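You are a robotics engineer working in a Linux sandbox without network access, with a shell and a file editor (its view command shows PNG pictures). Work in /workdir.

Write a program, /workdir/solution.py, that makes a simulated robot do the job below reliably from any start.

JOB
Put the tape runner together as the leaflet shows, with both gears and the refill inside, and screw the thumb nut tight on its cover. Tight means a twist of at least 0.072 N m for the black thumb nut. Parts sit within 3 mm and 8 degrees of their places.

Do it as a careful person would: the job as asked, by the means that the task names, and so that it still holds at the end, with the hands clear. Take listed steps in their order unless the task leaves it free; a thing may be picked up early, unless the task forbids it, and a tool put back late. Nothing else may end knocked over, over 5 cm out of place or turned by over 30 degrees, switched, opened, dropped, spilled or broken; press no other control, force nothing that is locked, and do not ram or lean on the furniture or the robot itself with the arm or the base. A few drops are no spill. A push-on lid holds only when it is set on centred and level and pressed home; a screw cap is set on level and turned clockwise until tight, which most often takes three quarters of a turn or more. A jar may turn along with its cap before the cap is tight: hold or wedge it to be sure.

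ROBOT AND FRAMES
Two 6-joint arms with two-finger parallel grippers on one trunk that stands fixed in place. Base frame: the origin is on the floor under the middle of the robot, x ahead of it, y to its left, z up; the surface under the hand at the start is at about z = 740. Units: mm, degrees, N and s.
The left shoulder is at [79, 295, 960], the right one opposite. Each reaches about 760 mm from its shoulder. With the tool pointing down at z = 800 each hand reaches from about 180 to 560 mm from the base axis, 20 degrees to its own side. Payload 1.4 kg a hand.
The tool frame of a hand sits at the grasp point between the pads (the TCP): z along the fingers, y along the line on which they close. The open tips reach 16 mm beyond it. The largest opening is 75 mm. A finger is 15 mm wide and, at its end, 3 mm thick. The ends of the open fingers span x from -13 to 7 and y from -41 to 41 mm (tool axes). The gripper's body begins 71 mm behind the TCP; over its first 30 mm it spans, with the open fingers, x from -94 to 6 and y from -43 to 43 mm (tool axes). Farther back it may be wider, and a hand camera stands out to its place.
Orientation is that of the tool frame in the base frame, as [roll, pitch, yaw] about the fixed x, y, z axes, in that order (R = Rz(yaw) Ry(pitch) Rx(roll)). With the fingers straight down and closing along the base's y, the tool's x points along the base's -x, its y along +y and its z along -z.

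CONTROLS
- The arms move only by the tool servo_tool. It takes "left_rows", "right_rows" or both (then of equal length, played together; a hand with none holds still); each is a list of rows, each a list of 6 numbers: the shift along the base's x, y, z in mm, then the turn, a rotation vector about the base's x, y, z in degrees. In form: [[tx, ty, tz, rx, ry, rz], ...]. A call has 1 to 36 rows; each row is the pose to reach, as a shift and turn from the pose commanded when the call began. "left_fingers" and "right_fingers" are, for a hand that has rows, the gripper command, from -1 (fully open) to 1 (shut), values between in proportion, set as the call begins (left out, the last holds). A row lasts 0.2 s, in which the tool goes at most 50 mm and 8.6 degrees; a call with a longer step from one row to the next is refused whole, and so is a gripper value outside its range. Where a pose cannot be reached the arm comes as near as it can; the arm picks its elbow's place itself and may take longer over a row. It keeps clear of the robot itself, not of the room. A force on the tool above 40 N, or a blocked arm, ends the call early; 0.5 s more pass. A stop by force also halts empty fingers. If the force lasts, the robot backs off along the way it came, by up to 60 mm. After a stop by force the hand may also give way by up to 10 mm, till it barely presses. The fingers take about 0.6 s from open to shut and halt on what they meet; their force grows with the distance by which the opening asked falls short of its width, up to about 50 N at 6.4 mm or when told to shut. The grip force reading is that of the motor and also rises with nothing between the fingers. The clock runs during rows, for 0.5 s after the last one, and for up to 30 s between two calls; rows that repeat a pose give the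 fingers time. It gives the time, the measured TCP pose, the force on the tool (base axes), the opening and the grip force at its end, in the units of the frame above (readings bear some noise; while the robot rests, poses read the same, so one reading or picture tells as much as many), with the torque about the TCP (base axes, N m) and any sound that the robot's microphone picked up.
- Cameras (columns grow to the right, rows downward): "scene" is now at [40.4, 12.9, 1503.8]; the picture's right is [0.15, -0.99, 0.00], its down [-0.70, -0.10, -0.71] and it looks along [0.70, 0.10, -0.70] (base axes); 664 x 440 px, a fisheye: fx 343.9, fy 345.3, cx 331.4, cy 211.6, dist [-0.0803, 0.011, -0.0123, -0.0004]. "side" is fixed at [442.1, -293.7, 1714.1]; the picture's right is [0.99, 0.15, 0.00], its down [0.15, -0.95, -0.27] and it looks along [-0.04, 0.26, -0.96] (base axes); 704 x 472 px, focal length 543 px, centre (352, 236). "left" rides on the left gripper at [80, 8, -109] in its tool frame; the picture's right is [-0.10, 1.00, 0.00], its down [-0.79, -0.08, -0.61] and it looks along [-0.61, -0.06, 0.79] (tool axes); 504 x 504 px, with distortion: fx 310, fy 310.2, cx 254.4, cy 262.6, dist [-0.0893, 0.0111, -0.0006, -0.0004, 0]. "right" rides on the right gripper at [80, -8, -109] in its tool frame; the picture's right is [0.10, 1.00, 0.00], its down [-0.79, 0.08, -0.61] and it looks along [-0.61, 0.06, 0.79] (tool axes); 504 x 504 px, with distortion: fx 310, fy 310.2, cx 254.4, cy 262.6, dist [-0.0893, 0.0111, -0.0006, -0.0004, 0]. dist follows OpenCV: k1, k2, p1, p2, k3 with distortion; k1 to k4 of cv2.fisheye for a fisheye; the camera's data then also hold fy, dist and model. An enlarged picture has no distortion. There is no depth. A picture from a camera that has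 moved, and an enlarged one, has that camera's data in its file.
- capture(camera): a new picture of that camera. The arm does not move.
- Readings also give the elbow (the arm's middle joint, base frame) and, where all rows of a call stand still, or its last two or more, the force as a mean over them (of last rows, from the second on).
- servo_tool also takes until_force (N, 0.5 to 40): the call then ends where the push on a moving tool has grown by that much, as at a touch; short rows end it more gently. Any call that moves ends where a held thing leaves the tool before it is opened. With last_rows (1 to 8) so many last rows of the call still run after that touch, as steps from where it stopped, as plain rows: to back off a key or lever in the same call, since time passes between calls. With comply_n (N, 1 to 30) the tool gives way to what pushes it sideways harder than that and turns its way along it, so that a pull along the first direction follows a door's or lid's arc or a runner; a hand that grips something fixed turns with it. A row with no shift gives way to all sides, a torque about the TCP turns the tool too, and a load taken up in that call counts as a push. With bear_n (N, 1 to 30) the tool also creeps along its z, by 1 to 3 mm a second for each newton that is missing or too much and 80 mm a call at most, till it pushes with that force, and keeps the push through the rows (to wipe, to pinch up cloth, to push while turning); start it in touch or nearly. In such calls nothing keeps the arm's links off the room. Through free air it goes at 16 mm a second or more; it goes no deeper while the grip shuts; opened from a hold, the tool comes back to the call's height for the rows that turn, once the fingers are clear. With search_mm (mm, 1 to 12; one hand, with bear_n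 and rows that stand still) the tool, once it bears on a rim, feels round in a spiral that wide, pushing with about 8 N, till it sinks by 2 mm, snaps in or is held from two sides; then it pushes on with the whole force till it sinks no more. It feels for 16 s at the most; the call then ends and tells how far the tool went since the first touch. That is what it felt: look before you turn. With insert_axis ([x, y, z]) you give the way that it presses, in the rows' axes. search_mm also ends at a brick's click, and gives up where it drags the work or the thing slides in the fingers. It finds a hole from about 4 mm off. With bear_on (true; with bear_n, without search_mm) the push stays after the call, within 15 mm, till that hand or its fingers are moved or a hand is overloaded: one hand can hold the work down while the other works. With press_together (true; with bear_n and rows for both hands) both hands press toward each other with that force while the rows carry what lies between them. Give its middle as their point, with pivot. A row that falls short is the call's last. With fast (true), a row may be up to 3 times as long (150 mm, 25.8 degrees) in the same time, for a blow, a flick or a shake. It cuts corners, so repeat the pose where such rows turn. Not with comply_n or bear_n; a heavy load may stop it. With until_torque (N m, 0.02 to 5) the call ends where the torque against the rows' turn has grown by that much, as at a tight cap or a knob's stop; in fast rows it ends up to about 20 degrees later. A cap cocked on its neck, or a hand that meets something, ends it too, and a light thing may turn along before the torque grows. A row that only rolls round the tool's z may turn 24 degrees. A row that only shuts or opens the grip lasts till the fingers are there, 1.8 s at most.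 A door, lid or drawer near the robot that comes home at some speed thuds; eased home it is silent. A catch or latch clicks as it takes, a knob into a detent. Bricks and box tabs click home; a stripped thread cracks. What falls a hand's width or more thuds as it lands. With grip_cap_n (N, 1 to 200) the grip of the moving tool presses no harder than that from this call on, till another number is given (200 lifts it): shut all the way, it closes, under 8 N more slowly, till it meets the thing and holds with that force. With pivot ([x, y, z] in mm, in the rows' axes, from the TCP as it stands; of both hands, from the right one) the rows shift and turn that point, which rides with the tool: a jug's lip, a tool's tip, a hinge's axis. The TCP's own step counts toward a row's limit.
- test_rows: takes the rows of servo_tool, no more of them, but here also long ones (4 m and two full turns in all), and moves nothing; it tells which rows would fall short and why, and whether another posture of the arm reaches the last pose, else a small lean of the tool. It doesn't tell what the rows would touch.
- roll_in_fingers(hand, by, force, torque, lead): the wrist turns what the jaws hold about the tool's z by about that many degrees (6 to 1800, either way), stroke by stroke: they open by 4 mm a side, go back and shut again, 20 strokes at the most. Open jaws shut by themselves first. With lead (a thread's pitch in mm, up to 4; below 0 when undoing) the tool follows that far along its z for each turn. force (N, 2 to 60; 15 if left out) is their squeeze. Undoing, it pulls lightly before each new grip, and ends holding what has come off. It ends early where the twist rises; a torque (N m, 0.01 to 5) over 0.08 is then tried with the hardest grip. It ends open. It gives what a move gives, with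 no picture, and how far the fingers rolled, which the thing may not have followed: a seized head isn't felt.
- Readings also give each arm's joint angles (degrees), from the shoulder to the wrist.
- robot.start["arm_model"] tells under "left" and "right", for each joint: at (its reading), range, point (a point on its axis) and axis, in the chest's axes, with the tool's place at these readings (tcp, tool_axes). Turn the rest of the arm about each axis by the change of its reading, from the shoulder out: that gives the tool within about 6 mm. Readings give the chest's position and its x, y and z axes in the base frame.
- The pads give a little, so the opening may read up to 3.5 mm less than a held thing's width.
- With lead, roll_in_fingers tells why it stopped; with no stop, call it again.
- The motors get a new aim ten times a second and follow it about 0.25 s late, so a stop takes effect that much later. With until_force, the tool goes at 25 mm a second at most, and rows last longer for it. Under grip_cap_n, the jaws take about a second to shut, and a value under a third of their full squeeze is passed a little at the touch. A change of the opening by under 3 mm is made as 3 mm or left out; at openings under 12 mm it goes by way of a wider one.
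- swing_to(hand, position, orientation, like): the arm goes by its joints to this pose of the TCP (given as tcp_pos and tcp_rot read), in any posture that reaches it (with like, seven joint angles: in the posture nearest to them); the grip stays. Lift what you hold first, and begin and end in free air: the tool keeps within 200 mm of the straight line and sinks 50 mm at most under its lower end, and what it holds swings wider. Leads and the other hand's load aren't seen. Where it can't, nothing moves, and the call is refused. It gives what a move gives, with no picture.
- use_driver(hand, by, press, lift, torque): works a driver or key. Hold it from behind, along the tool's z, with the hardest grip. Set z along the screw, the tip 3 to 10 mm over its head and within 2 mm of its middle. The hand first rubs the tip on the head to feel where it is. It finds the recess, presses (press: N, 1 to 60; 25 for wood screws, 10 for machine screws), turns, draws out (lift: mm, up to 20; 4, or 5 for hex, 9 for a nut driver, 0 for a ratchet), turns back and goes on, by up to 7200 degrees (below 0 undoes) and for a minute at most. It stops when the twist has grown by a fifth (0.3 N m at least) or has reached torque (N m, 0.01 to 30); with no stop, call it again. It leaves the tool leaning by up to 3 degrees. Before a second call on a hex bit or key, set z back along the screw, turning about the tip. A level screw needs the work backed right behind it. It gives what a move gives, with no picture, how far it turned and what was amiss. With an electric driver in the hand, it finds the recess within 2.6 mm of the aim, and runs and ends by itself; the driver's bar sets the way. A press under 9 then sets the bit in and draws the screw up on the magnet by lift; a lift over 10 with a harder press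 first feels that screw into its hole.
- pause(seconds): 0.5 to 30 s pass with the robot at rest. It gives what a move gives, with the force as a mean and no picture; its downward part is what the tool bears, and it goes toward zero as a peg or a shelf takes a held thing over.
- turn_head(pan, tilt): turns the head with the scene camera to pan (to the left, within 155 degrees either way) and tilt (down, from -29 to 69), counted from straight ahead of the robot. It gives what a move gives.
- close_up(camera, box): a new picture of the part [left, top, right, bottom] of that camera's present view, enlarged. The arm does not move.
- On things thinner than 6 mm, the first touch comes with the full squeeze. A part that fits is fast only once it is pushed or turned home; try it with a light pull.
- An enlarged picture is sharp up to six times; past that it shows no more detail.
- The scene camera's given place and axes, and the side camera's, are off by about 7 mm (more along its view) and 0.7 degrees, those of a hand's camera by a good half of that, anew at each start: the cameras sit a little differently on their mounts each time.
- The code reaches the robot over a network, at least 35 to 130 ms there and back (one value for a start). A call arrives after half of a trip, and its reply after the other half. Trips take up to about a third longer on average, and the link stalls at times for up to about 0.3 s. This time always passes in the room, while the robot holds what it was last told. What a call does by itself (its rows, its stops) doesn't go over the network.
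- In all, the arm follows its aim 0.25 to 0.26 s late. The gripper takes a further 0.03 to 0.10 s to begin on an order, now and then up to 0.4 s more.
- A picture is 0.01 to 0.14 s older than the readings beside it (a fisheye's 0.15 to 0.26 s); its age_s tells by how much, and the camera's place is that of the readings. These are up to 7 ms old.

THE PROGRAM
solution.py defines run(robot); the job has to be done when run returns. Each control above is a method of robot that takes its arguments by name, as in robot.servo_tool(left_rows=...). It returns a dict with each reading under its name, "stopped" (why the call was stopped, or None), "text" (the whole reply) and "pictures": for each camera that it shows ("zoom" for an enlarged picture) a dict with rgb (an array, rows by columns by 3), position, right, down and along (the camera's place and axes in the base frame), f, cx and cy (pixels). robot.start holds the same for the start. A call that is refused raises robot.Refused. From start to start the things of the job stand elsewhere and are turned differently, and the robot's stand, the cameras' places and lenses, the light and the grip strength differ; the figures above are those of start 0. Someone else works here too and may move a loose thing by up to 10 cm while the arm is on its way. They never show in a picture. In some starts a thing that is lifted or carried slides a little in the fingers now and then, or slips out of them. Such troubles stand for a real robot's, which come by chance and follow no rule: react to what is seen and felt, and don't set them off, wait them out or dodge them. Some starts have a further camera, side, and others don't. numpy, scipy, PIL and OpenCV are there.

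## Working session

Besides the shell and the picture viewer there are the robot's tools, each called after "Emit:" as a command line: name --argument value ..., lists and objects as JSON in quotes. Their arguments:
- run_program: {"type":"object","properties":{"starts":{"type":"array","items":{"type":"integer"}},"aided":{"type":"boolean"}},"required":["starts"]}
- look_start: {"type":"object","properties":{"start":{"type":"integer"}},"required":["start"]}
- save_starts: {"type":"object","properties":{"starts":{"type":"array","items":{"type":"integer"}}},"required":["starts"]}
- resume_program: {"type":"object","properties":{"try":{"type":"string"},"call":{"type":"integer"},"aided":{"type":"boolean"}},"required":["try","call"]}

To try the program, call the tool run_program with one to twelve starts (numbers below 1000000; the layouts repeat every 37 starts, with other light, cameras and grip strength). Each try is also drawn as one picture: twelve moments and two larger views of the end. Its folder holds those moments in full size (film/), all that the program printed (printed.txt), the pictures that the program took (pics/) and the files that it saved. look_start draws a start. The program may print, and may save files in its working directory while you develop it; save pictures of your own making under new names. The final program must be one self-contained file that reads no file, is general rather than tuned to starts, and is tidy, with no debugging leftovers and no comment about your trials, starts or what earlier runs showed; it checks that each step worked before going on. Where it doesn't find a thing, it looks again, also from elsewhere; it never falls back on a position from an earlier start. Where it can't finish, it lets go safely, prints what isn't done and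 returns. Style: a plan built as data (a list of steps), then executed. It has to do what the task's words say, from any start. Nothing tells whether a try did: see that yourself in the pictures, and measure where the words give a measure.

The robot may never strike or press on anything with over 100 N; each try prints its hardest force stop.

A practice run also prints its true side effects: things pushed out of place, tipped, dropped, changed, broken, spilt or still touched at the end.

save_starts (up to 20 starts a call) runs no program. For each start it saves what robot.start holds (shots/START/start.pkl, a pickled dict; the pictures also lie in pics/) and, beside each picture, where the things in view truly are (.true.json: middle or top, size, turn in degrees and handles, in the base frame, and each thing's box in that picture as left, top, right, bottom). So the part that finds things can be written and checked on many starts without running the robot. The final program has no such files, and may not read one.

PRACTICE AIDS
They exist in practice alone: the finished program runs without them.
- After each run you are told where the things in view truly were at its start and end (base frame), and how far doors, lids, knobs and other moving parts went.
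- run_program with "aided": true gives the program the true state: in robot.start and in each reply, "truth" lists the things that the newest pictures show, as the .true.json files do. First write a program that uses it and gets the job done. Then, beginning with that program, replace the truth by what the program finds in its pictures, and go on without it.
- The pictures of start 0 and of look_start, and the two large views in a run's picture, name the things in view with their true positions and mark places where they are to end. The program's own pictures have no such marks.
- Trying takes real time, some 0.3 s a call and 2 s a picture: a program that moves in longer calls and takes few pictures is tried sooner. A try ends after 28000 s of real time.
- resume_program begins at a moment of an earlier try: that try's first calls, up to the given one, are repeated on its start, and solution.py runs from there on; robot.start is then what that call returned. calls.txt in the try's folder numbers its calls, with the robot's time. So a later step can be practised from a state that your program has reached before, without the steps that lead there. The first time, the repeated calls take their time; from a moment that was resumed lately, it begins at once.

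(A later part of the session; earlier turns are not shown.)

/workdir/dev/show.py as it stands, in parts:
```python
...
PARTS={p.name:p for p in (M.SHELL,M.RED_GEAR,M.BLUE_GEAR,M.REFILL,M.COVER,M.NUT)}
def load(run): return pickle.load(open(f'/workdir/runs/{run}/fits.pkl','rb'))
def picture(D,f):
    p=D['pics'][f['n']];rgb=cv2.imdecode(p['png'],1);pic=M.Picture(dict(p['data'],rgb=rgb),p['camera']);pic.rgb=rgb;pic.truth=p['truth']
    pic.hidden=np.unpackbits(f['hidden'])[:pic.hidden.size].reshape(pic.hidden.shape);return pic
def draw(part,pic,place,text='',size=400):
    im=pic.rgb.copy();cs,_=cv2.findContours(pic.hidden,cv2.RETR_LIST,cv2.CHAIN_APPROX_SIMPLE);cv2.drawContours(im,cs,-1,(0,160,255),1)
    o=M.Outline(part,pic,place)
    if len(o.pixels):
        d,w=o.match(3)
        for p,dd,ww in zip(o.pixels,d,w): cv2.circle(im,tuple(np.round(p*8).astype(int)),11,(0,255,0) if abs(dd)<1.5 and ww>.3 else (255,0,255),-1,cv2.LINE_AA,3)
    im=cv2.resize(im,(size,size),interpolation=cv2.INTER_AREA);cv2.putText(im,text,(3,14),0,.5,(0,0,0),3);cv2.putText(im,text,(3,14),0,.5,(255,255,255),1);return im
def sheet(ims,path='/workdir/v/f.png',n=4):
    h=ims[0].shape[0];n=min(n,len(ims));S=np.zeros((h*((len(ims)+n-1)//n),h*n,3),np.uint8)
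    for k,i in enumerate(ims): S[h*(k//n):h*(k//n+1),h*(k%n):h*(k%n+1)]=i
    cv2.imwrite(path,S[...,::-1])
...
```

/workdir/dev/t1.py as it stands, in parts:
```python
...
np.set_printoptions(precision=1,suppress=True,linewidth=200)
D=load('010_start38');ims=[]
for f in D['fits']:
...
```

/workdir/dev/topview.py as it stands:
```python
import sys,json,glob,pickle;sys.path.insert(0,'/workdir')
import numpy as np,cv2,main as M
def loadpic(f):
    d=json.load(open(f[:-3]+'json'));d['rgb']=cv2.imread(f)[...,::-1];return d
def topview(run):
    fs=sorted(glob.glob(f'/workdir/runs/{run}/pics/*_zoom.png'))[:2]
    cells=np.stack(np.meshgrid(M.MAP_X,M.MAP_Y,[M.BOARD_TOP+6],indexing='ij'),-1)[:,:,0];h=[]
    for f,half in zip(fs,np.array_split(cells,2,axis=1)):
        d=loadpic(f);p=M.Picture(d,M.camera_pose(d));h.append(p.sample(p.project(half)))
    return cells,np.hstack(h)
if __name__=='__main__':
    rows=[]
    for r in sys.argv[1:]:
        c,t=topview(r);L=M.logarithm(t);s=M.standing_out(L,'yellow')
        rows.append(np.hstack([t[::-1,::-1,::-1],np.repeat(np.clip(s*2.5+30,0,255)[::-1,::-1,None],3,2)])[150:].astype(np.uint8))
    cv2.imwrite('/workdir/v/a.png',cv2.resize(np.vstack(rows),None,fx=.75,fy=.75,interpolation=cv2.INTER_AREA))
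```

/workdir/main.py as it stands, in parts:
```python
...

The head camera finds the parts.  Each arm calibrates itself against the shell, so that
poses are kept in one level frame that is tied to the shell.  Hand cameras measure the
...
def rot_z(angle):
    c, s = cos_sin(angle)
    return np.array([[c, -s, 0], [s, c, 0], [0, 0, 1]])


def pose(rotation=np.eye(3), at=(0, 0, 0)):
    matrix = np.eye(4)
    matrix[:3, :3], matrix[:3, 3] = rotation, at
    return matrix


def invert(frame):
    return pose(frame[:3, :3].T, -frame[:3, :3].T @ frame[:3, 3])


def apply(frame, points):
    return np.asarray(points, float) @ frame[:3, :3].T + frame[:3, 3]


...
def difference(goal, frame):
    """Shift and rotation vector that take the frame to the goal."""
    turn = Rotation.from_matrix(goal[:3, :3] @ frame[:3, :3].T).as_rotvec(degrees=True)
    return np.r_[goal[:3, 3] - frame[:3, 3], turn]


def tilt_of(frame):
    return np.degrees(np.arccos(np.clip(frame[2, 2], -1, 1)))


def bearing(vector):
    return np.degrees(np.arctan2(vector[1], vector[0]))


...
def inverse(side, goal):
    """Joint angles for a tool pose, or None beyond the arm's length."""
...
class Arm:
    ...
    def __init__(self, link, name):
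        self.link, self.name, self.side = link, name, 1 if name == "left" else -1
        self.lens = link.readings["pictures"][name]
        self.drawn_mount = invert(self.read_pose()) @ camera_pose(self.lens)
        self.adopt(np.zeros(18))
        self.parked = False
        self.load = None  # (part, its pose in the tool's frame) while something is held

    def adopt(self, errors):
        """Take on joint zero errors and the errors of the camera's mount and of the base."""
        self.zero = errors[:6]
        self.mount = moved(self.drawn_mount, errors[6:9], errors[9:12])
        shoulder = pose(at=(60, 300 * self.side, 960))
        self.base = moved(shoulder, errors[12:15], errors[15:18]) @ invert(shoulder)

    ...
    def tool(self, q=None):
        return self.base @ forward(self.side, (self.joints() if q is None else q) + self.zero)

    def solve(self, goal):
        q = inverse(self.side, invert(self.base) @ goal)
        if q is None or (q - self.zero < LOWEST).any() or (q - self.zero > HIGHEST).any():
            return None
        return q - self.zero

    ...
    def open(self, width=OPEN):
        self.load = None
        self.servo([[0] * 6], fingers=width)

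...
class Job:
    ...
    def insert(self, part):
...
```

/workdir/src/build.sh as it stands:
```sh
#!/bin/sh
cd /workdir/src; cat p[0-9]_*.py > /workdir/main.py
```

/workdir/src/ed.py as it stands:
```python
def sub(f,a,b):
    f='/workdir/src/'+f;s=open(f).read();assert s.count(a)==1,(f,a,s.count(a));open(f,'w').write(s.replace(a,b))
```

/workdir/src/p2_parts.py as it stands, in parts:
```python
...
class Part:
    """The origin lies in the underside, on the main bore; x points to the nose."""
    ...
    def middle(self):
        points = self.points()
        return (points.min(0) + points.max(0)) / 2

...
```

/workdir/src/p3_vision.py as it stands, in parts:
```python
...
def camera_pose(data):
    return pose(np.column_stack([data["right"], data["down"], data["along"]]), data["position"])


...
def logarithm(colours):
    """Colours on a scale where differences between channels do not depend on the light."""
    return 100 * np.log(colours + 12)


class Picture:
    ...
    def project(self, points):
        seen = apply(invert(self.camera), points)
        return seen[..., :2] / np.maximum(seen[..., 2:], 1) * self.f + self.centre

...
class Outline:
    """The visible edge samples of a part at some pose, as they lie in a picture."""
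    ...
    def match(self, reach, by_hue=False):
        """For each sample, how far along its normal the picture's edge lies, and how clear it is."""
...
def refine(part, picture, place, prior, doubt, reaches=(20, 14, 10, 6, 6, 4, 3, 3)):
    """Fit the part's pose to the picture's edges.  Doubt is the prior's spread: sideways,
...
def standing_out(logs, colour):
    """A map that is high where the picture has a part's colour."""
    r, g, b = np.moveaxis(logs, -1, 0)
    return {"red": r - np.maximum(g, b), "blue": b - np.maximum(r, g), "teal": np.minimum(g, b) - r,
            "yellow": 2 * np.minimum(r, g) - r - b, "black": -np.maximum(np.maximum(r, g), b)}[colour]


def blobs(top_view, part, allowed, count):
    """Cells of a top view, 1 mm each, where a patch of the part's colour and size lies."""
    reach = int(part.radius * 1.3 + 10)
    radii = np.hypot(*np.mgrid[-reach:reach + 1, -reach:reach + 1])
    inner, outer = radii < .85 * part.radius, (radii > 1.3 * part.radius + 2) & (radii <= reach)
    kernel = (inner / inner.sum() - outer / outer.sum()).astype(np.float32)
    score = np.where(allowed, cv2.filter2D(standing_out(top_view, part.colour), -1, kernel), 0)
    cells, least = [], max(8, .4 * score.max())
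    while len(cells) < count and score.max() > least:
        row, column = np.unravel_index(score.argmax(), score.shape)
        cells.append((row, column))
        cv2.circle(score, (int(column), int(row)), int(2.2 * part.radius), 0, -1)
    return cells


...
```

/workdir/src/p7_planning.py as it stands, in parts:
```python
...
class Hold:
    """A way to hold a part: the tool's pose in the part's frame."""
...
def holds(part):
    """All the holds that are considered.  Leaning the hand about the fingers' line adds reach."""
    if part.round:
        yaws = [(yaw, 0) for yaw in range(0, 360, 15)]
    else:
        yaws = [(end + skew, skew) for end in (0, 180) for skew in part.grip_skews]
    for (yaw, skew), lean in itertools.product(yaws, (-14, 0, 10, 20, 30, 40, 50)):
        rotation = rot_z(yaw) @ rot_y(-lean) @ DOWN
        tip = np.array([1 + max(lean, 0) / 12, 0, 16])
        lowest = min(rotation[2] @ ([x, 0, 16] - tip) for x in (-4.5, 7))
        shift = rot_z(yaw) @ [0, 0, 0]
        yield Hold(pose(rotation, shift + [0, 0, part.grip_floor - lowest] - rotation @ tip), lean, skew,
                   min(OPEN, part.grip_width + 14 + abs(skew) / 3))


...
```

View /workdir/v/a.png

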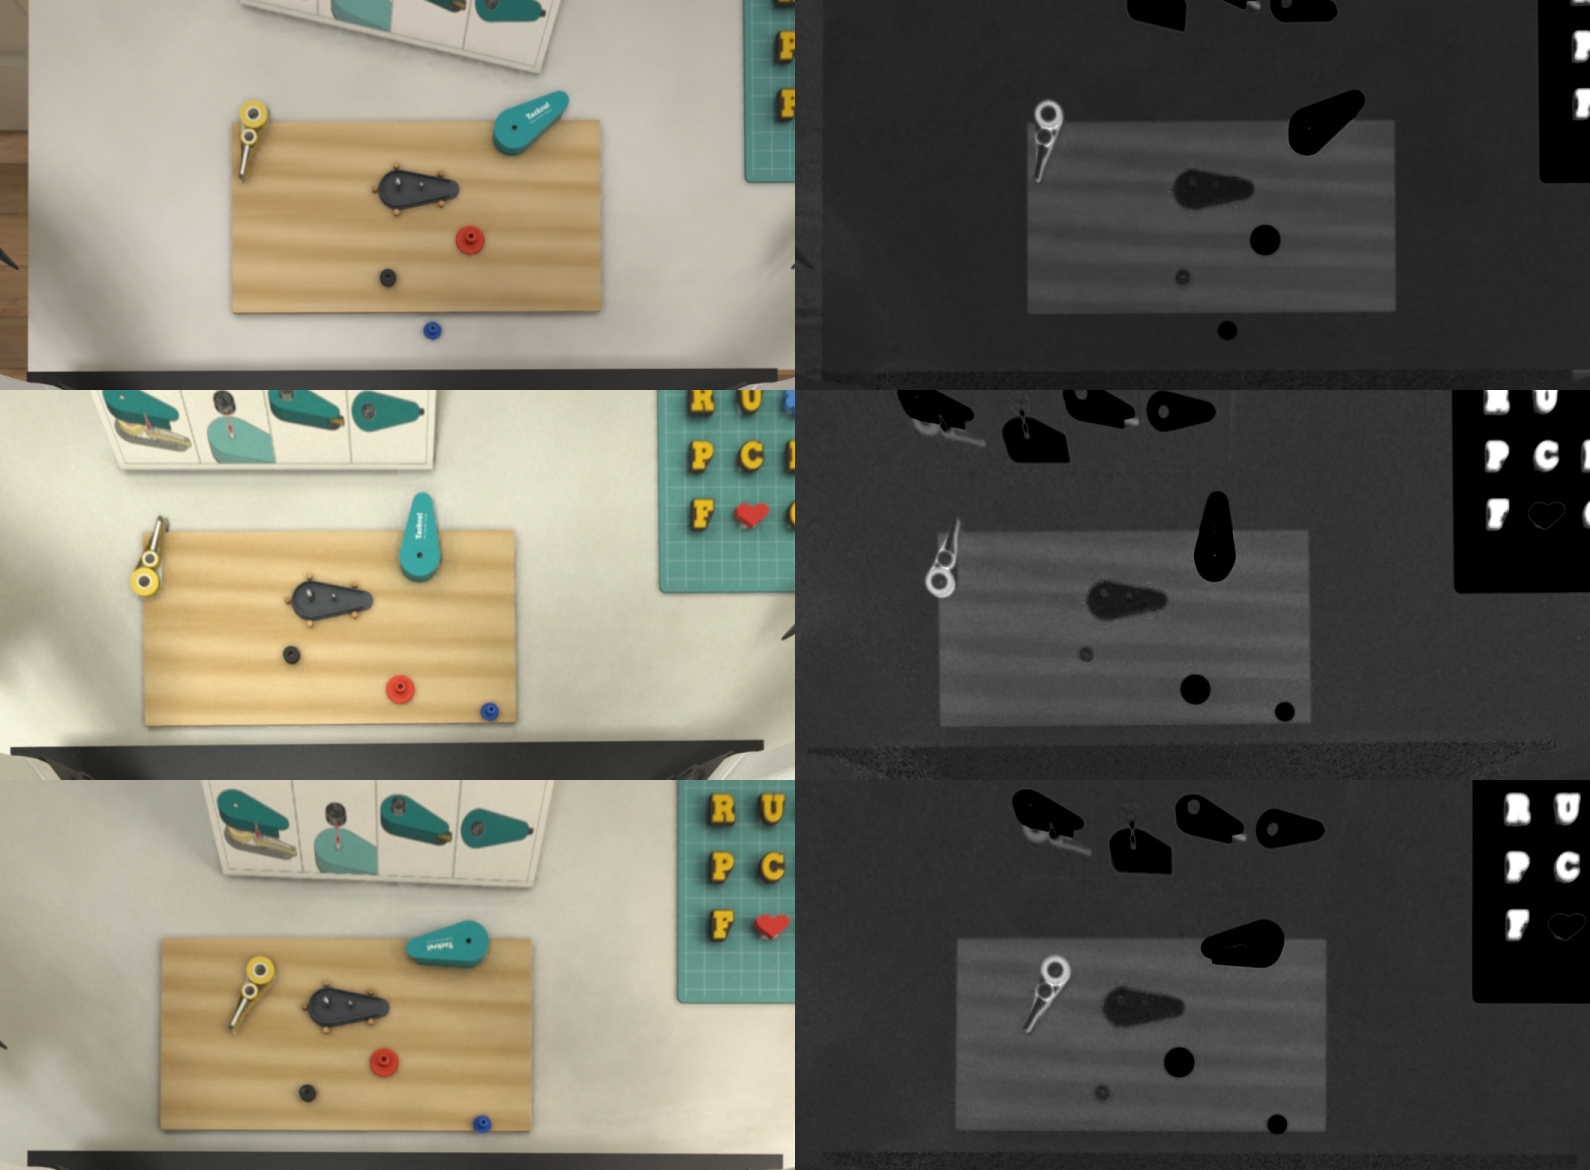

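```bash
cd /workdir/src; python3 - <<'E'
from ed import sub
sub('p3_vision.py','''    score = np.where(allowed, cv2.filter2D(standing_out(top_view, part.colour), -1, kernel), 0)
''','''    colour = standing_out(top_view, part.colour)
    score = np.where(allowed, cv2.filter2D(np.maximum(colour, np.median(colour)), -1, kernel), 0)
''')
sub('p7_planning.py','''        shift = rot_z(yaw) @ [0, 0, 0]
        yield Hold(pose(rotation, shift + [0, 0, part.grip_floor - lowest] - rotation @ tip), lean, skew,''','''        yield Hold(pose(rotation, [0, 0, part.grip_floor - lowest] - rotation @ tip), lean, skew,''')
E
./build.sh; cd ..; python3 - <<'E'
import sys;sys.path.insert(0,'dev')
from topview import *
for r in ('011_start39','011_start45','011_start53','010_start38'):
    c,t=topview(r);L=M.logarithm(t)
    al=(c[...,0]>185)&(c[...,0]<580)&(c[...,1]>-350)
    print(r,[(p.name,[tuple(c[k][:2]) for k in M.blobs(L,p,al,3)]) for p in (M.REFILL,M.BLUE_GEAR,M.NUT,M.RED_GEAR,M.COVER)].__repr__().replace('np.int64',''))
E
cat shots/8/pics/000_scene.true.json | head -c 1800
```

```text
011_start39 [('refill', [((518), (201))]), ('blue gear', [((229), (-37))]), ('thumb nut', [((298), (22)), ((327), (539)), ((415), (-62))]), ('red gear', [((350), (-87))]), ('cover', [((498), (-146)), ((528), (-197))])]
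011_start45 [('refill', [((415), (348))]), ('blue gear', [((240), (-114))]), ('thumb nut', [((314), (150)), ((186), (486)), ((187), (510))]), ('red gear', [((270), (5))]), ('cover', [((448), (-20)), ((507), (-23))])]
011_start53 [('refill', [((409), (190)), ((442), (307)), ((215), (-143))]), ('blue gear', [((210), (-104))]), ('thumb nut', [((251), (129)), ((365), (31)), ((367), (121))]), ('red gear', [((293), (27))]), ('cover', [((454), (-86)), ((446), (-27))])]
010_start38 [('refill', [((555), (196))]), ('blue gear', [((400), (-239))]), ('thumb nut', [((318), (67)), ((186), (499)), ((432), (42))]), ('red gear', [((362), (149))]), ('cover', [((508), (-79)), ((543), (-127))])]
{"time_s": 0.0, "things": [{"name": "large red gear", "centre": [260.0, -14.0, 756.0], "size": [37.0, 37.0, 14.0], "yaw": 30.0, "tilt": 0, "foot_top_z": [749.0, 763.0], "box": [318, 259, 336, 277]}, {"name": "small blue gear", "centre": [229.0, -134.0, 756.0], "size": [23.0, 23.0, 14.0], "yaw": -73.0, "tilt": 0, "foot_top_z": [749.0, 763.0], "box": [376, 273, 388, 284]}, {"name": "tape refill", "centre": [437.0, 314.0, 754.0], "size": [109.0, 38.0, 10.0], "yaw": -15.0, "tilt": 0, "foot_top_z": [749.0, 759.0], "box": [183, 184, 204, 223]}, {"name": "teal runner cover", "centre": [459.0, -43.0, 758.0], "size": [110.0, 54.0, 18.0], "yaw": -4.0, "tilt": 0, "foot_top_z": [749.0, 767.0], "box": [324, 195, 347, 210]}, {"name": "black thumb nut", "centre": [306.0, 131.0, 754.0], "size": [22.0, 22.0, 10.0], "yaw": 25.0, "tilt": 0, "foot_top_z": [749.0, 759.0], "box": [256, 245, 267, 255]}, {"name": "grey runner shell", "centre": [380.0, 76.0, 762.0], "size": [110.0, 54.0, 27.0], "yaw": -90.0, "tilt": 0, "foot_top_z": [749.0, 776.0], "box": [263, 210, 310, 232]}, {"name": "runner parts board", "centre": [345.0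, 80.0, 747.0], "size": [500.0, 260.0, 15.0], "yaw": -90.0, "tilt": 0, "foot_top_z": [740.0, 755.0], "box": [178, 186, 399, 296]}, {"name": "tape runner leaflet", "centre": [656.0, 148.0, 873.0], "size": [420.0, 193.0, 265.0], "yaw": -90.0, "tilt": 0, "foot_top_z": [740.0, 1005.0], "box": [190, 43, 339, 166]}]}
```

Emit:
run_program --starts '[39,53,41,48,49]' --aided true

```text
start 39: the program ran to its end; ended at 234 s after 185 calls; force stops 0; side effects: none; picture: runs/012_start39/film.png
truly, at the start (base frame, mm): large red gear middle [361.0, -93.0, 756.0], turned -50.0 degrees; small blue gear middle [241.0, -42.0, 747.0], turned -9.0 degrees; tape refill middle [494.0, 204.0, 754.0], turned 169.0 degrees; teal runner cover middle [517.0, -174.0, 758.0], turned -59.0 degrees; black thumb nut middle [309.0, 18.0, 754.0], turned -23.0 degrees; runner parts board middle [395.0, -20.0, 747.0], turned -90.0 degrees; grey runner shell middle [430.0, -24.0, 762.0], turned -90.0 degrees; tape runner leaflet middle [734.0, -8.0, 873.0], turned -104.0 degrees
truly, at the end (base frame, mm): large red gear middle [327.0, -16.0, 756.0], turned -46.0 degrees; small blue gear middle [241.0, -42.0, 747.0], turned -9.0 degrees; tape refill middle [494.0, 204.0, 754.0], turned 169.0 degrees; teal runner cover middle [517.0, -174.0, 758.0], turned -59.0 degrees; black thumb nut middle [309.0, 18.0, 754.0], turned -23.0 degrees; grey runner shell middle [430.0, -24.0, 762.0], turned -90.0 degrees; runner parts board middle [395.0, -20.0, 747.0], turned -90.0 degrees; tape runner leaflet middle [734.0, -8.0, 873.0], turned -104.0 degrees; foam sticker f middle [540.0, -523.0, 754.0], turned -90.0 degrees; foam sticker p middle [618.0, -523.0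, 754.0], turned -90.0 degrees; red foam heart middle [537.0, -589.0, 754.0], turned -90.0 degrees; foam sticker c middle [618.0, -589.0, 754.0], turned -90.0 degrees

start 53: the program ran to its end; ended at 225 s after 174 calls; force stops 0; side effects: none; picture: runs/012_start53/film.png
truly, at the start (base frame, mm): large red gear middle [306.0, 28.0, 756.0], turned -20.0 degrees; small blue gear middle [223.0, -104.0, 756.0], turned 63.0 degrees; tape refill middle [394.0, 209.0, 754.0], turned 153.0 degrees; teal runner cover middle [457.0, -55.0, 758.0], turned 98.0 degrees; black thumb nut middle [263.0, 130.0, 754.0], turned -49.0 degrees; runner parts board middle [345.0, 80.0, 747.0], turned -90.0 degrees; grey runner shell middle [380.0, 76.0, 762.0], turned -90.0 degrees; tape runner leaflet middle [651.0, 34.0, 873.0], turned -92.0 degrees; foam sticker f middle [490.0, -423.0, 754.0], turned -90.0 degrees
truly, at the end (base frame, mm): large red gear middle [306.0, 28.0, 756.0], turned -20.0 degrees; small blue gear middle [223.0, -104.0, 756.0], turned 63.0 degrees; tape refill middle [394.0, 209.0, 754.0], turned 153.0 degrees; teal runner cover middle [457.0, -55.0, 758.0], turned 98.0 degrees; black thumb nut middle [263.0, 130.0, 754.0], turned -49.0 degrees; grey runner shell middle [380.0, 76.0, 762.0], turned -90.0 degrees; runner parts board middle [345.0, 80.0, 747.0], turned -90.0 degrees; tape runner leaflet middle [651.0, 34.0, 873.0], turned -92.0 degrees; foam sticker p middle [568.0, -423.0, 754.0], turned -90.0 degrees; foam sticker r middle [646.0, -423.0, 754.0], turned -90.0 degrees; red foam heart middle [487.0, -489.0, 754.0], turned -90.0 degrees; foam sticker c middle [568.0, -489.0, 754.0], turned -90.0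 degrees

start 41: the program ran to its end; ended at 202 s after 165 calls; force stops 0; side effects: none; picture: runs/012_start41/film.png
truly, at the start (base frame, mm): large red gear middle [416.0, 164.0, 756.0], turned -86.0 degrees; small blue gear middle [388.0, 13.0, 756.0], turned -145.0 degrees; tape refill middle [556.0, 297.0, 754.0], turned 114.0 degrees; teal runner cover middle [622.0, -13.0, 758.0], turned -110.0 degrees; black thumb nut middle [538.0, -35.0, 754.0], turned 10.0 degrees; runner parts board middle [495.0, 80.0, 747.0], turned -90.0 degrees; grey runner shell middle [530.0, 76.0, 762.0], turned -90.0 degrees; foam sticker f middle [640.0, -423.0, 754.0], turned -90.0 degrees; red foam heart middle [637.0, -489.0, 754.0], turned -90.0 degrees; foam sticker o middle [640.0, -555.0, 754.0], turned -90.0 degrees
truly, at the end (base frame, mm): large red gear middle [416.0, 164.0, 756.0], turned -86.0 degrees; small blue gear middle [388.0, 13.0, 756.0], turned -145.0 degrees; tape refill middle [556.0, 297.0, 754.0], turned 114.0 degrees; teal runner cover middle [622.0, -13.0, 758.0], turned -110.0 degrees; black thumb nut middle [538.0, -35.0, 754.0], turned 10.0 degrees; grey runner shell middle [530.0, 76.0, 762.0], turned -90.0 degrees; runner parts board middle [495.0, 80.0, 747.0], turned -90.0 degrees; tape runner leaflet middle [813.0, 169.0, 873.0], turned -85.0 degrees; red foam heart middle [637.0, -489.0, 754.0], turned -90.0 degrees; foam sticker f middle [640.0, -423.0, 754.0], turned -90.0 degrees; foam sticker o middle [640.0, -555.0, 754.0], turned -90.0 degrees

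start 48: the program ran to its end; ended at 215 s after 161 calls; force stops 0; side effects: none; picture: runs/012_start48/film.png
truly, at the start (base frame, mm): large red gear middle [365.0, 195.0, 756.0], turned 32.0 degrees; small blue gear middle [266.0, 131.0, 756.0], turned -122.0 degrees; tape refill middle [497.0, 262.0, 754.0], turned 127.0 degrees; teal runner cover middle [489.0, -60.0, 758.0], turned 160.0 degrees; black thumb nut middle [392.0, 42.0, 754.0], turned -105.0 degrees; runner parts board middle [395.0, 130.0, 747.0], turned -90.0 degrees; grey runner shell middle [430.0, 126.0, 762.0], turned -90.0 degrees
truly, at the end (base frame, mm): large red gear middle [365.0, 195.0, 756.0], turned 32.0 degrees; small blue gear middle [266.0, 131.0, 756.0], turned -122.0 degrees; tape refill middle [497.0, 262.0, 754.0], turned 127.0 degrees; teal runner cover middle [489.0, -60.0, 758.0], turned 160.0 degrees; black thumb nut middle [392.0, 42.0, 754.0], turned -105.0 degrees; grey runner shell middle [430.0, 126.0, 762.0], turned -90.0 degrees; runner parts board middle [395.0, 130.0, 747.0], turned -90.0 degrees; tape runner leaflet middle [720.0, 95.0, 873.0], turned -97.0 degrees; foam sticker f middle [540.0, -373.0, 754.0], turned -90.0 degrees; foam sticker p middle [618.0, -373.0, 754.0], turned -90.0 degrees; red foam heart middle [537.0, -439.0, 754.0], turned -90.0 degrees; foam sticker r middle [696.0, -373.0, 754.0], turned -90.0 degrees; foam sticker c middle [618.0, -439.0, 754.0], turned -90.0 degrees; foam sticker u middle [696.0, -439.0, 754.0], turned -90.0 degrees; foam sticker o middle [540.0, -505.0, 754.0], turned -90.0 degrees

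start 49: the program ran to its end; ended at 205 s after 169 calls; force stops 0; side effects: none; picture: runs/012_start49/film.png
truly, at the start (base frame, mm): large red gear middle [412.0, -50.0, 756.0], turned 179.0 degrees; small blue gear middle [452.0, -300.0, 747.0], turned 23.0 degrees; tape refill middle [499.0, 215.0, 754.0], turned -151.0 degrees; teal runner cover middle [557.0, -253.0, 758.0], turned -74.0 degrees; black thumb nut middle [446.0, -120.0, 754.0], turned -70.0 degrees; runner parts board middle [445.0, -20.0, 747.0], turned -90.0 degrees; grey runner shell middle [480.0, -24.0, 762.0], turned -90.0 degrees
truly, at the end (base frame, mm): large red gear middle [412.0, -50.0, 756.0], turned 179.0 degrees; small blue gear middle [452.0, -300.0, 747.0], turned 23.0 degrees; tape refill middle [499.0, 215.0, 754.0], turned -151.0 degrees; teal runner cover middle [557.0, -253.0, 758.0], turned -74.0 degrees; black thumb nut middle [446.0, -120.0, 754.0], turned -70.0 degrees; grey runner shell middle [480.0, -24.0, 762.0], turned -90.0 degrees; runner parts board middle [445.0, -20.0, 747.0], turned -90.0 degrees; foam sticker f middle [590.0, -523.0, 754.0], turned -90.0 degrees; foam sticker p middle [668.0, -523.0, 754.0], turned -90.0 degrees; red foam heart middle [587.0, -589.0, 754.0], turned -90.0 degrees; foam sticker r middle [746.0, -523.0, 754.0], turned -90.0 degrees; foam sticker c middle [668.0, -589.0, 754.0], turned -90.0 degrees; foam sticker u middle [746.0, -589.0, 754.0], turned -90.0 degrees; foam sticker o middle [590.0, -655.0, 754.0], turned -90.0 degrees; tape runner leaflet middle [733.0, 91.0, 873.0], turned -95.0 degrees; foam sticker n middle [668.0, -655.0, 754.0], turned -90.0 degrees
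```

```bash
cd /workdir; grep -h "n=7\|n=8" runs/012*/dbg.txt | cut -c1-50 | tr '\n' ' '; cat > dev/zerr.py <<'E'
from show import *
import re
np.set_printoptions(precision=1,suppress=True,linewidth=200)
NAMES={'shell':'grey runner shell','red gear':'large red gear','blue gear':'small blue gear','refill':'tape refill','cover':'teal runner cover','thumb nut':'black thumb nut'}
runs=[r.split('/')[-1] for a in sys.argv[2:] for r in sorted(glob.glob('/workdir/runs/'+a))]
for name in sys.argv[1].split(','):
    part=[p for n,p in PARTS.items() if name in n][0];print(part.name);A=[]
    for r in runs:
        D=load(r);row=[]
        for f in D['fits']:
            if f['part']==part.name and f['who'] in('go','inspect','pick') and f['r'][1]>.45:
                pic=picture(D,f);t=pic.truth.get(NAMES[part.name])
                if not t or t['tilt']: continue
                z=t['foot_top_z'][0];P=f['r'][0];P0=M.pose(M.rot_z(M.bearing(P[:,0])),P[:3,3]);ray=P[:3,3]-pic.camera[:3,3];P0[:3,3]+=ray*(z-P[2,3])/ray[2]
                P,q=M.refine(part,pic,P0,P0,(30,30,20,20),(8,6,4,4,3,3,3))
                row.append((P[2,3]-z,M.tilt_of(P),q,(P[2,3]-z)/(pic.camera[2,3]-z)*100))
        if row: row=np.array(row);A.append(row);print('  ',r,'dz',row[:,0],'tilt',row[:,1],'q',(row[:,2]*100).astype(int))
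    A=np.vstack(A);print('   median dz %.2f  pct %.2f  sd %.2f tilt %.2f q %.2f'%(np.median(A[:,0]),np.median(A[:,3]),A[:,0].std(),A[:,1].mean(),A[:,2].mean()))
E
cd dev; python3 zerr.py red,blue,refill,cover,nut '012*' 011_start45
```

```text
[41]   cal left n=7 tips=2 misfit 0.63 zero [ 0.   [70]   cal right n=7 tips=2 misfit 0.72 zero [ 0.  [44]   cal left n=7 tips=2 misfit 0.75 zero [ 0.   [70]   cal right n=7 tips=2 misfit 0.82 zero [-0.  [39]   cal left n=7 tips=2 misfit 0.53 zero [-0.   [66]   cal right n=7 tips=2 misfit 0.78 zero [-0.  [39]   cal left n=7 tips=2 misfit 0.79 zero [ 0.   [71]   cal right n=7 tips=2 misfit 0.85 zero [-0.  [41]   cal left n=7 tips=2 misfit 0.57 zero [ 0.   [67]   cal right n=7 tips=2 misfit 0.81 zero [ 0.  red gear
   012_start39 dz [1.3 1.6 0.9 1.5 2.2] tilt [0.3 0.2 0.  0.1 0.3] q [87 82 89 85 88]
   012_start41 dz [0.9 2.1 1.5 1.7 1.6] tilt [0.6 0.2 0.2 0.2 0.5] q [86 83 89 92 87]
   012_start48 dz [1.7 1.5 0.8 1.4 1.7] tilt [0.3 0.2 0.2 0.3 0.3] q [87 87 92 91 88]
   012_start49 dz [1.5 1.  0.7 1.4 1.7] tilt [0.3 0.3 0.2 0.3 0.5] q [88 85 91 87 88]
   012_start53 dz [1.5 1.6 1.5 1.9 2.1] tilt [0.4 0.3 0.4 0.6 0.4] q [82 80 91 87 84]
   011_start45 dz [2.1 2.2 1.9 2.2 2.3] tilt [0.6 0.3 0.5 0.7 0.5] q [87 91 92 88 88]
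   median dz 1.62  pct 1.05  sd 0.43 tilt 0.35 q 0.88
blue gear
   012_start39 dz [-8.7 -4.9  1.1  3.1] tilt [0.4 0.8 0.4 0.5] q [61 33 88 86]
   012_start41 dz [1.4 4.2 2.1 2.5 3.2] tilt [0.4 0.7 0.5 0.6 0.5] q [92 91 93 91 91]
   012_start48 dz [3.4 3.7 2.7 3.7 3.2] tilt [0.4 0.5 0.3 0.2 0.3] q [90 90 93 94 87]
   012_start49 dz [-8.5 -5.5  0.3  3.1  3. ] tilt [0.3 1.1 0.9 0.8 0.9] q [51 41 93 89 89]
   012_start53 dz [ 1.7 -3.1  1.6  1.6  3.1] tilt [0.4 0.8 0.3 0.8 0.3] q [92 50 89 89 91]
   011_start45 dz [1.6 3.7 1.9 1.8 3.6] tilt [0.3 0.9 0.1 0.6 0.1] q [88 85 88 88 89]
   median dz 2.14  pct 1.54  sd 3.52 tilt 0.52 q 0.83
refill
   012_start39 dz [1.5 1.7 1.9 1.3 1.8] tilt [0.5 1.1 0.7 0.2 0.7] q [97 97 96 96 97]
   012_start41 dz [1.3 0.9 2.1 1.4 2.2] tilt [0.9 0.7 0.7 0.6 0.8] q [97 97 97 96 98]
   012_start48 dz [1.2 1.2 1.  1.2 1.2] tilt [0.6 0.6 0.5 0.7 0.8] q [97 97 97 98 97]
   012_start49 dz [2.  3.4 3.1 2.8 3.1] tilt [0.8 0.8 0.6 0.4 1. ] q [97 96 95 96 96]
   012_start53 dz [0.6 1.2 1.3 1.  1.1] tilt [0.5 0.8 0.5 0.4 0.5] q [97 96 97 97 96]
   011_start45 dz [2.2 2.5 2.7 2.8 2.7] tilt [0.6 1.3 0.3 0.1 0.9] q [95 96 95 97 95]
   median dz 1.61  pct 1.20  sd 0.76 tilt 0.65 q 0.97
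cover
   012_start39 dz [0.5 0.9 0.2 0.6 0.6] tilt [0.8 0.6 0.8 0.6 0.7] q [97 91 98 87 98]
   012_start41 dz [-0.2 -0.1  0.7  0.2  0.4] tilt [0.2 0.2 0.2 0.4 0.3] q [95 77 96 94 95]
   012_start48 dz [-1.3 -1.  -0.6 -0.2 -0.5] tilt [0.5 0.7 0.4 0.3 0.5] q [98 99 98 96 97]
   012_start49 dz [-1.1 -0.9  0.2  0.1 -0.1] tilt [1.4 0.8 1.4 1.5 1.2] q [96 88 98 95 94]
   012_start53 dz [-0.3  0.1  0.4 -0.4  1.1] tilt [1.7 0.2 0.3 0.2 1.5] q [93 95 98 90 94]
   011_start45 dz [-0.6 -2.9  0.4  0.2 -0.3] tilt [0.6 7.1 0.6 0.8 0.7] q [93 83 91 89 89]
   median dz -0.01  pct -0.01  sd 0.77 tilt 0.91 q 0.94
thumb nut
   012_start39 dz [-4.4  0.2 -1.5 -1.  -3.6] tilt [ 4.3  9.8  2.  10.5  1.8] q [61 57 54 46 52]
   012_start41 dz [-4.  -2.9 -1.7 -4.3 -4.3] tilt [0.5 4.4 1.8 4.4 1.8] q [62 64 60 65 57]
   012_start48 dz [-3.7  0.4 -1.  -2.7  0.4] tilt [ 6.1 10.6  1.1  4.9  8.6] q [61 53 66 56 54]
   012_start49 dz [-4.1  0.5 -2.2 -1.1 -0.9] tilt [ 4.2 13.5  1.1  8.5  6.9] q [63 59 66 47 57]
   012_start53 dz [-4.3 -0.3 -3.   1.  -3.3] tilt [5.6 7.2 4.2 7.4 1.7] q [57 43 58 62 42]
   011_start45 dz [-3.9 -1.3 -3.7 -3.  -3.2] tilt [4.6 9.5 3.9 5.8 2.7] q [57 35 52 62 53]
   median dz -2.79  pct -1.89  sd 1.70 tilt 5.31 q 0.56
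```

```bash
cd /workdir/dev; grep -h "blue" ../runs/012_start39/dbg.txt ../runs/012_start49/dbg.txt| cut -c1-150; python3 - <<'E'
from show import *
ims=[]
for r,name in (('012_start39','blue gear'),('012_start49','thumb nut'),('012_start41','thumb nut')):
    D=load(r);fs=[f for f in D['fits'] if f['part']==name and f['who'] in('go','inspect')][:4]
    for f in fs:
        pic=picture(D,f);c=pic.project(M.apply(f['r'][0],PARTS[name].middle())).astype(int)
        im=pic.rgb.copy()
        if 'nut' in name: im=np.clip(255*(im/255.)**.55,0,255).astype(np.uint8)
        x0,y0=np.clip(c-180,0,pic.size-360);ims.append(cv2.resize(im[y0:y0+360,x0:x0+360],(400,400),interpolation=cv2.INTER_CUBIC))
sheet(ims)
E
```

```text
[11]   identify blue gear q=0.91 [229.6 -37.7 749. ] yaw -0.6 tilt 0.9 | true mid-est [11.4 -4.4 -9. ] yaw -9.0 tilt 0
[128]   inspect blue gear q=0.66 [229.6 -37.1 734.7] yaw 2.8 tilt 0.9 | true mid-est [11.4 -4.8  5.3] yaw -9.0 tilt 0
[132]   go blue gear q=0.75 [227.  -40.7 741.3] yaw 2.8 tilt 0.7 | true mid-est [13.9 -1.4 -1.3] yaw -9.0 tilt 0
[136]   go blue gear q=0.87 [228.1 -38.7 740.2] yaw 2.8 tilt 0.4 | true mid-est [12.8 -3.3 -0.2] yaw -9.0 tilt 0
[143]   go blue gear q=0.83 [227.6 -40.4 741.1] yaw 2.9 tilt 0.6 | true mid-est [13.4 -1.6 -1.1] yaw -9.0 tilt 0
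[11]   identify blue gear q=0.89 [ 440.8 -297.2  749. ] yaw 0.6 tilt 1.3 | true mid-est [11.4 -2.9 -9. ] yaw 23.0 tilt 0
[109]   inspect blue gear q=0.62 [ 446.5 -300.7  734.3] yaw -0.4 tilt 0.7 | true mid-est [5.5 0.6 5.7] yaw 23.0 tilt 0
[113]   go blue gear q=0.49 [ 444.  -303.2  736.1] yaw -0.4 tilt 1.3 | true mid-est [8.  3.  3.9] yaw 23.0 tilt 0
[117]   go blue gear q=0.92 [ 443.3 -300.7  740.2] yaw 1.2 tilt 0.9 | true mid-est [ 8.6  0.6 -0.2] yaw 23.0 tilt 0
[121]   go blue gear q=0.69 [ 443.2 -300.5  740.4] yaw -0.4 tilt 1.0 | true mid-est [ 8.7  0.4 -0.4] yaw 23.0 tilt 0
[124]   go blue gear q=0.70 [ 442.4 -301.5  741. ] yaw -0.4 tilt 0.9 | true mid-est [ 9.6  1.4 -1. ] yaw 23.0 tilt 0
```

View /workdir/v/f.png

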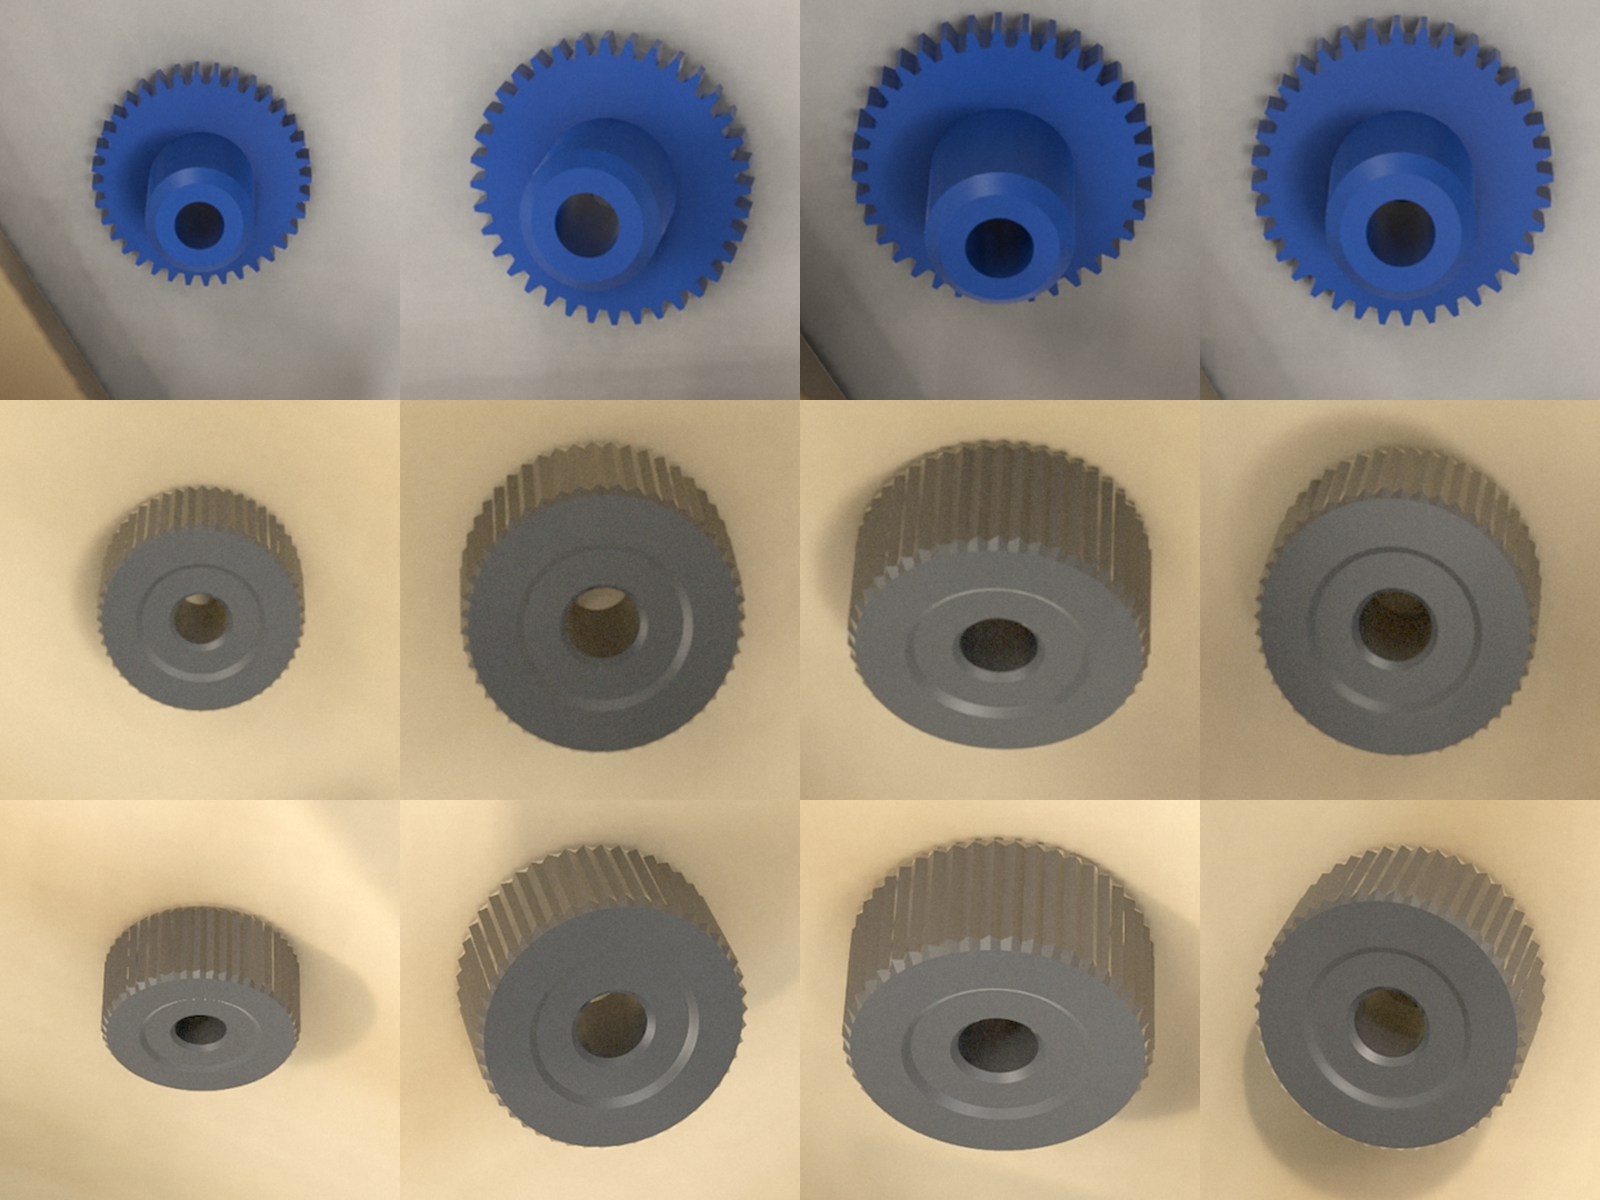

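```bash
cd /workdir/dev; cat > bundle.py <<'E'
from show import *
np.set_printoptions(precision=2,suppress=True,linewidth=200)
NAMES={'shell':'grey runner shell','red gear':'large red gear','blue gear':'small blue gear','refill':'tape refill','cover':'teal runner cover','thumb nut':'black thumb nut'}
def collect(name,pats):
    out=[]
    for r in [r.split('/')[-1] for a in pats for r in sorted(glob.glob('/workdir/runs/'+a))]:
        D=load(r)
        for f in D['fits']:
            if f['part']==name and f['who'] in('go','inspect','pick') and f['r'][1]>.4:
                pic=picture(D,f);t=pic.truth.get(NAMES[name])
                if not t or t['tilt']: continue
                z=t['foot_top_z'][0];P=f['r'][0];mid=M.apply(P,PARTS[name].middle());ray=mid-pic.camera[:3,3];m=PARTS[name].middle()
                R=M.rot_z(M.bearing(P[:,0]));P0=M.pose(R,mid+ray*(z+m[2]-mid[2])/ray[2]-R@m)
                out.append([pic,P0,P0.copy()])
    return out
def bundle(specs,solids,colour,data,iters=6,fixz=()):
    """specs: [r,z,near,far,teeth,count] or ['flank',r,z0,z1,mix]"""
    def build(only=None):
        sp=specs if only is None else [specs[only]]
        rims=[M.rim(M.arc(0,s[0],s[5]),s[1],s[2],s[3],s[4]) for s in sp if s[0]!='flank']
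        fl=[(0,s[1],s[2],s[3],s[4]) for s in sp if s[0]=='flank']
        return M.Part('x',colour,rims,solids(specs),fl)
    for it in range(iters):
        part=build();n=2*len(specs);H=np.eye(n)*3;g=np.zeros(n);st=[[] for _ in specs];Q=[]
        for k in fixz: H[2*k+1,2*k+1]=1e7
        for d in data:
            pic,P0,P=d;P,q=M.refine(part,pic,P,P0,(30,.25,.2,20),(8,6,4,3,3) if it<2 else (4,3,3));d[2]=P;Q.append(q)
            Js=[];Ws=[];Es=[]
            for k,s in enumerate(specs):
                try: o=M.Outline(build(k),pic,P)
                except Exception: continue
                if len(o.pixels)<3: continue
                off,cl=o.match(5 if it<3 else 3);pts=M.apply(P,o.points);seen=M.apply(M.invert(pic.camera),pts)
                sl=np.c_[o.normals,-(o.normals*seen[:,:2]).sum(1)/seen[:,2]];sl=(sl*pic.f/seen[:,2:])@pic.camera[:3,:3].T
                rad=o.points*[1,1,0];rad/=np.linalg.norm(rad,axis=1,keepdims=True)
                J=np.zeros((len(off),n+6));J[:,2*k]=(sl*(rad@P[:3,:3].T)).sum(1);J[:,2*k+1]=(sl@P[:3,2])*(s[0]!='flank');J[:,n:]=np.c_[sl,np.radians(np.cross(pts-P[:3,3],sl))]
                w=cl/(1+(off/(3 if it<3 else 1.5))**2)**2*.25;Js.append(J);Ws.append(w);Es.append(off);st[k].append(np.c_[off,cl])
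            J=np.vstack(Js);w=np.concatenate(Ws);e=np.concatenate(Es);A=J.T@(J*w[:,None]);b=J.T@(w*e)
            K=1/np.array([30,30,.5,.3,.3,20])**2;A[n:,n:]+=np.diag(K);b[n:]+=K*M.difference(P0,P)
            X=A[:n,n:]@np.linalg.inv(A[n:,n:]);H+=A[:n,:n]-X@A[n:,:n];g+=b[:n]-X@b[n:]
        s_=np.linalg.solve(H,g)
        for k,s in enumerate(specs):
            if s[0]=='flank': s[1]+=s_[2*k]
            else: s[0]+=s_[2*k];s[1]+=s_[2*k+1]
    for s,t in zip(specs,st):
        t=np.vstack(t) if t else np.zeros((1,2));print('  ',[round(float(x),2) if isinstance(x,float) else x for x in s],'n',len(t)//len(data),'clar %.2f inl %.2f'%(t[:,1].mean(),(t[:,1]*(abs(t[:,0])<1.5)).mean()))
    part=build();R=[]
    for pic,P0,P in data:
        F,q=M.refine(part,pic,P,P,(30,30,20,20),(8,6,4,4,3,3,3));R.append((F[2,3]-P0[2,3],M.tilt_of(F),q))
    R=np.array(R);print('free: dz',np.sort(R[:,0]).round(1),'tilt %.2f q %.2f'%(R[:,1].mean(),R[:,2].mean()))
    return part
E
cat > b1.py <<'E'
from bundle import *
P=['012*','011_start45']
for name,c,R,h,b in (('red gear','red',19.7,7.,3.5),('blue gear','blue',12.8,6.,2.7)):
    data=collect(name,P);print(name)
    specs=[[R,0.,c,None,1,80],[R,3.,None,c,1,80],[R,3.,c,None,1,80],[b,14.,'dim','dim',0,40],[h,12.8,'any','any',0,30],[h-1.2,14.,'any','any',0,24],[h,3.,'any',None,0,24],['flank',h,4,12,'any']]
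    sol=lambda s:[(0,R-.3,0,R-.3,0.3,2.7),(0,h-.1,0,h-.1,3,12.6),(0,h-1.4,0,h-1.4,3,13.8)]
    part=bundle(specs,sol,c,data,fixz=[3])
    sheet([draw(part,d[0],d[2]) for d in data[::4]][:8],f'/workdir/v/{c}.png')
E
python3 b1.py
```

```text
red gear
   [19.7, -0.27, 'red', None, 1, 80] n 33 clar 0.91 inl 0.76
   [19.76, 2.76, None, 'red', 1, 80] n 47 clar 1.00 inl 0.98
   [19.76, 2.86, 'red', None, 1, 80] n 33 clar 0.81 inl 0.75
   [3.54, 14.0, 'dim', 'dim', 0, 40] n 40 clar 0.99 inl 0.99
   [7.07, 12.77, 'any', 'any', 0, 30] n 30 clar 0.57 inl 0.55
   [5.83, 13.99, 'any', 'any', 0, 24] n 24 clar 0.37 inl 0.36
   [7.07, 2.87, 'any', None, 0, 24] n 11 clar 0.48 inl 0.47
   ['flank', 7.08, 4, 12, 'any'] n 12 clar 0.59 inl 0.56
free: dz [-0.7 -0.7 -0.6 -0.5 -0.3 -0.2 -0.1 -0.1 -0.   0.   0.1  0.1  0.1  0.2  0.2  0.4  0.4  0.4  0.5  0.5  0.5  0.6  0.6  0.6  0.7  0.8  1.   1.3  1.4  2. ] tilt 0.29 q 0.86
blue gear
   [12.63, -0.43, 'blue', None, 1, 80] n 35 clar 0.98 inl 0.85
   [12.71, 2.72, None, 'blue', 1, 80] n 43 clar 0.99 inl 0.94
   [12.69, 2.73, 'blue', None, 1, 80] n 35 clar 0.61 inl 0.55
   [2.75, 14.0, 'dim', 'dim', 0, 40] n 40 clar 1.00 inl 1.00
   [6.06, 12.75, 'any', 'any', 0, 30] n 30 clar 0.55 inl 0.51
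   [4.83, 13.99, 'any', 'any', 0, 24] n 24 clar 0.42 inl 0.41
   [6.06, 2.84, 'any', None, 0, 24] n 11 clar 0.45 inl 0.45
   ['flank', 6.08, 4, 12, 'any'] n 12 clar 0.72 inl 0.70
free: dz [-1.2 -1.2 -1.2 -0.9 -0.8 -0.7 -0.6 -0.4 -0.3 -0.   0.1  0.2  0.2  0.2  0.2  0.4  0.4  0.5  0.5  0.6  0.7  0.8  0.9  1.   1.1  1.1  1.2  1.4  1.9] tilt 0.54 q 0.86
```

```bash
cd /workdir/dev; cat > scale.py <<'E'
from show import *
from scipy.optimize import least_squares
np.set_printoptions(precision=2,suppress=True,linewidth=200)
for r in [r.split('/')[-1] for a in ('012*','011*') for r in sorted(glob.glob('/workdir/runs/'+a))]:
    D=load(r);st=pickle.load(open(sorted(glob.glob(f'/workdir/runs/{r}/state_*.pkl'))[0],'rb'))
    fs=[f for f in D['fits'] if f['who']=='calibrate' and f['r'][1]>.5];out=[]
    for side,ad,ff in ((1,st['arms'][0],fs[:7]),(-1,st['arms'][1],fs[-7:])):
        arm=M.Arm.__new__(M.Arm);arm.side=side;arm.drawn_mount=ad['drawn_mount'];S=[]
        for f in ff:
            p=D['pics'][f['n']];q=M.inverse(side,M.camera_pose(p['data'])@M.invert(arm.drawn_mount));S.append((q,M.invert(p['camera'])@f['r'][0]))
        mid=M.pose(at=(20,0,10))
        def res(e,free):
            arm.adopt(e[:18]);parts=[e[:18]/M.ERROR_SPREAD,[e[18]/free],(arm.mount[:3,3]-ad['mount'][:3,3])/1.5]
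            for q,seen in S:
                s=seen@mid;s[:3,3]*=1+e[18]/100
                parts.append(M.difference(arm.tool(q)@arm.mount@s,st['shell']@mid)/np.repeat([.6,.25],3))
            return np.concatenate(parts)
        a=least_squares(res,np.zeros(19),args=(5,));b=least_squares(res,np.zeros(19),args=(1e-3,))
        out.append('scale %+.2f%% +-%.2f cost %.1f->%.1f'%(a.x[18],np.sqrt(np.linalg.inv(a.jac.T@a.jac)[18,18]),b.cost,a.cost))
    print(r,out)
E
python3 scale.py
```

```text
012_start39 ['scale -0.43% +-0.86 cost 14.2->14.1', 'scale -0.66% +-0.82 cost 14.6->14.3']
012_start41 ['scale +0.10% +-0.53 cost 18.2->18.2', 'scale -0.42% +-0.67 cost 19.9->19.7']
012_start48 ['scale -0.75% +-0.82 cost 10.5->10.1', 'scale +0.42% +-0.70 cost 12.5->12.3']
012_start49 ['scale +0.00% +-0.53 cost 20.2->20.2', 'scale -0.47% +-0.82 cost 18.9->18.7']
012_start53 ['scale -0.47% +-0.89 cost 8.2->8.1', 'scale -0.07% +-0.88 cost 14.3->14.2']
011_start39 ['scale -0.27% +-0.86 cost 15.5->15.5', 'scale -0.39% +-0.83 cost 15.1->14.9']
011_start45 ['scale -1.35% +-0.82 cost 12.4->11.0', 'scale -0.00% +-0.66 cost 18.1->18.1']
011_start53 ['scale -0.48% +-0.89 cost 11.9->11.7', 'scale -0.29% +-0.86 cost 14.1->14.1']
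```

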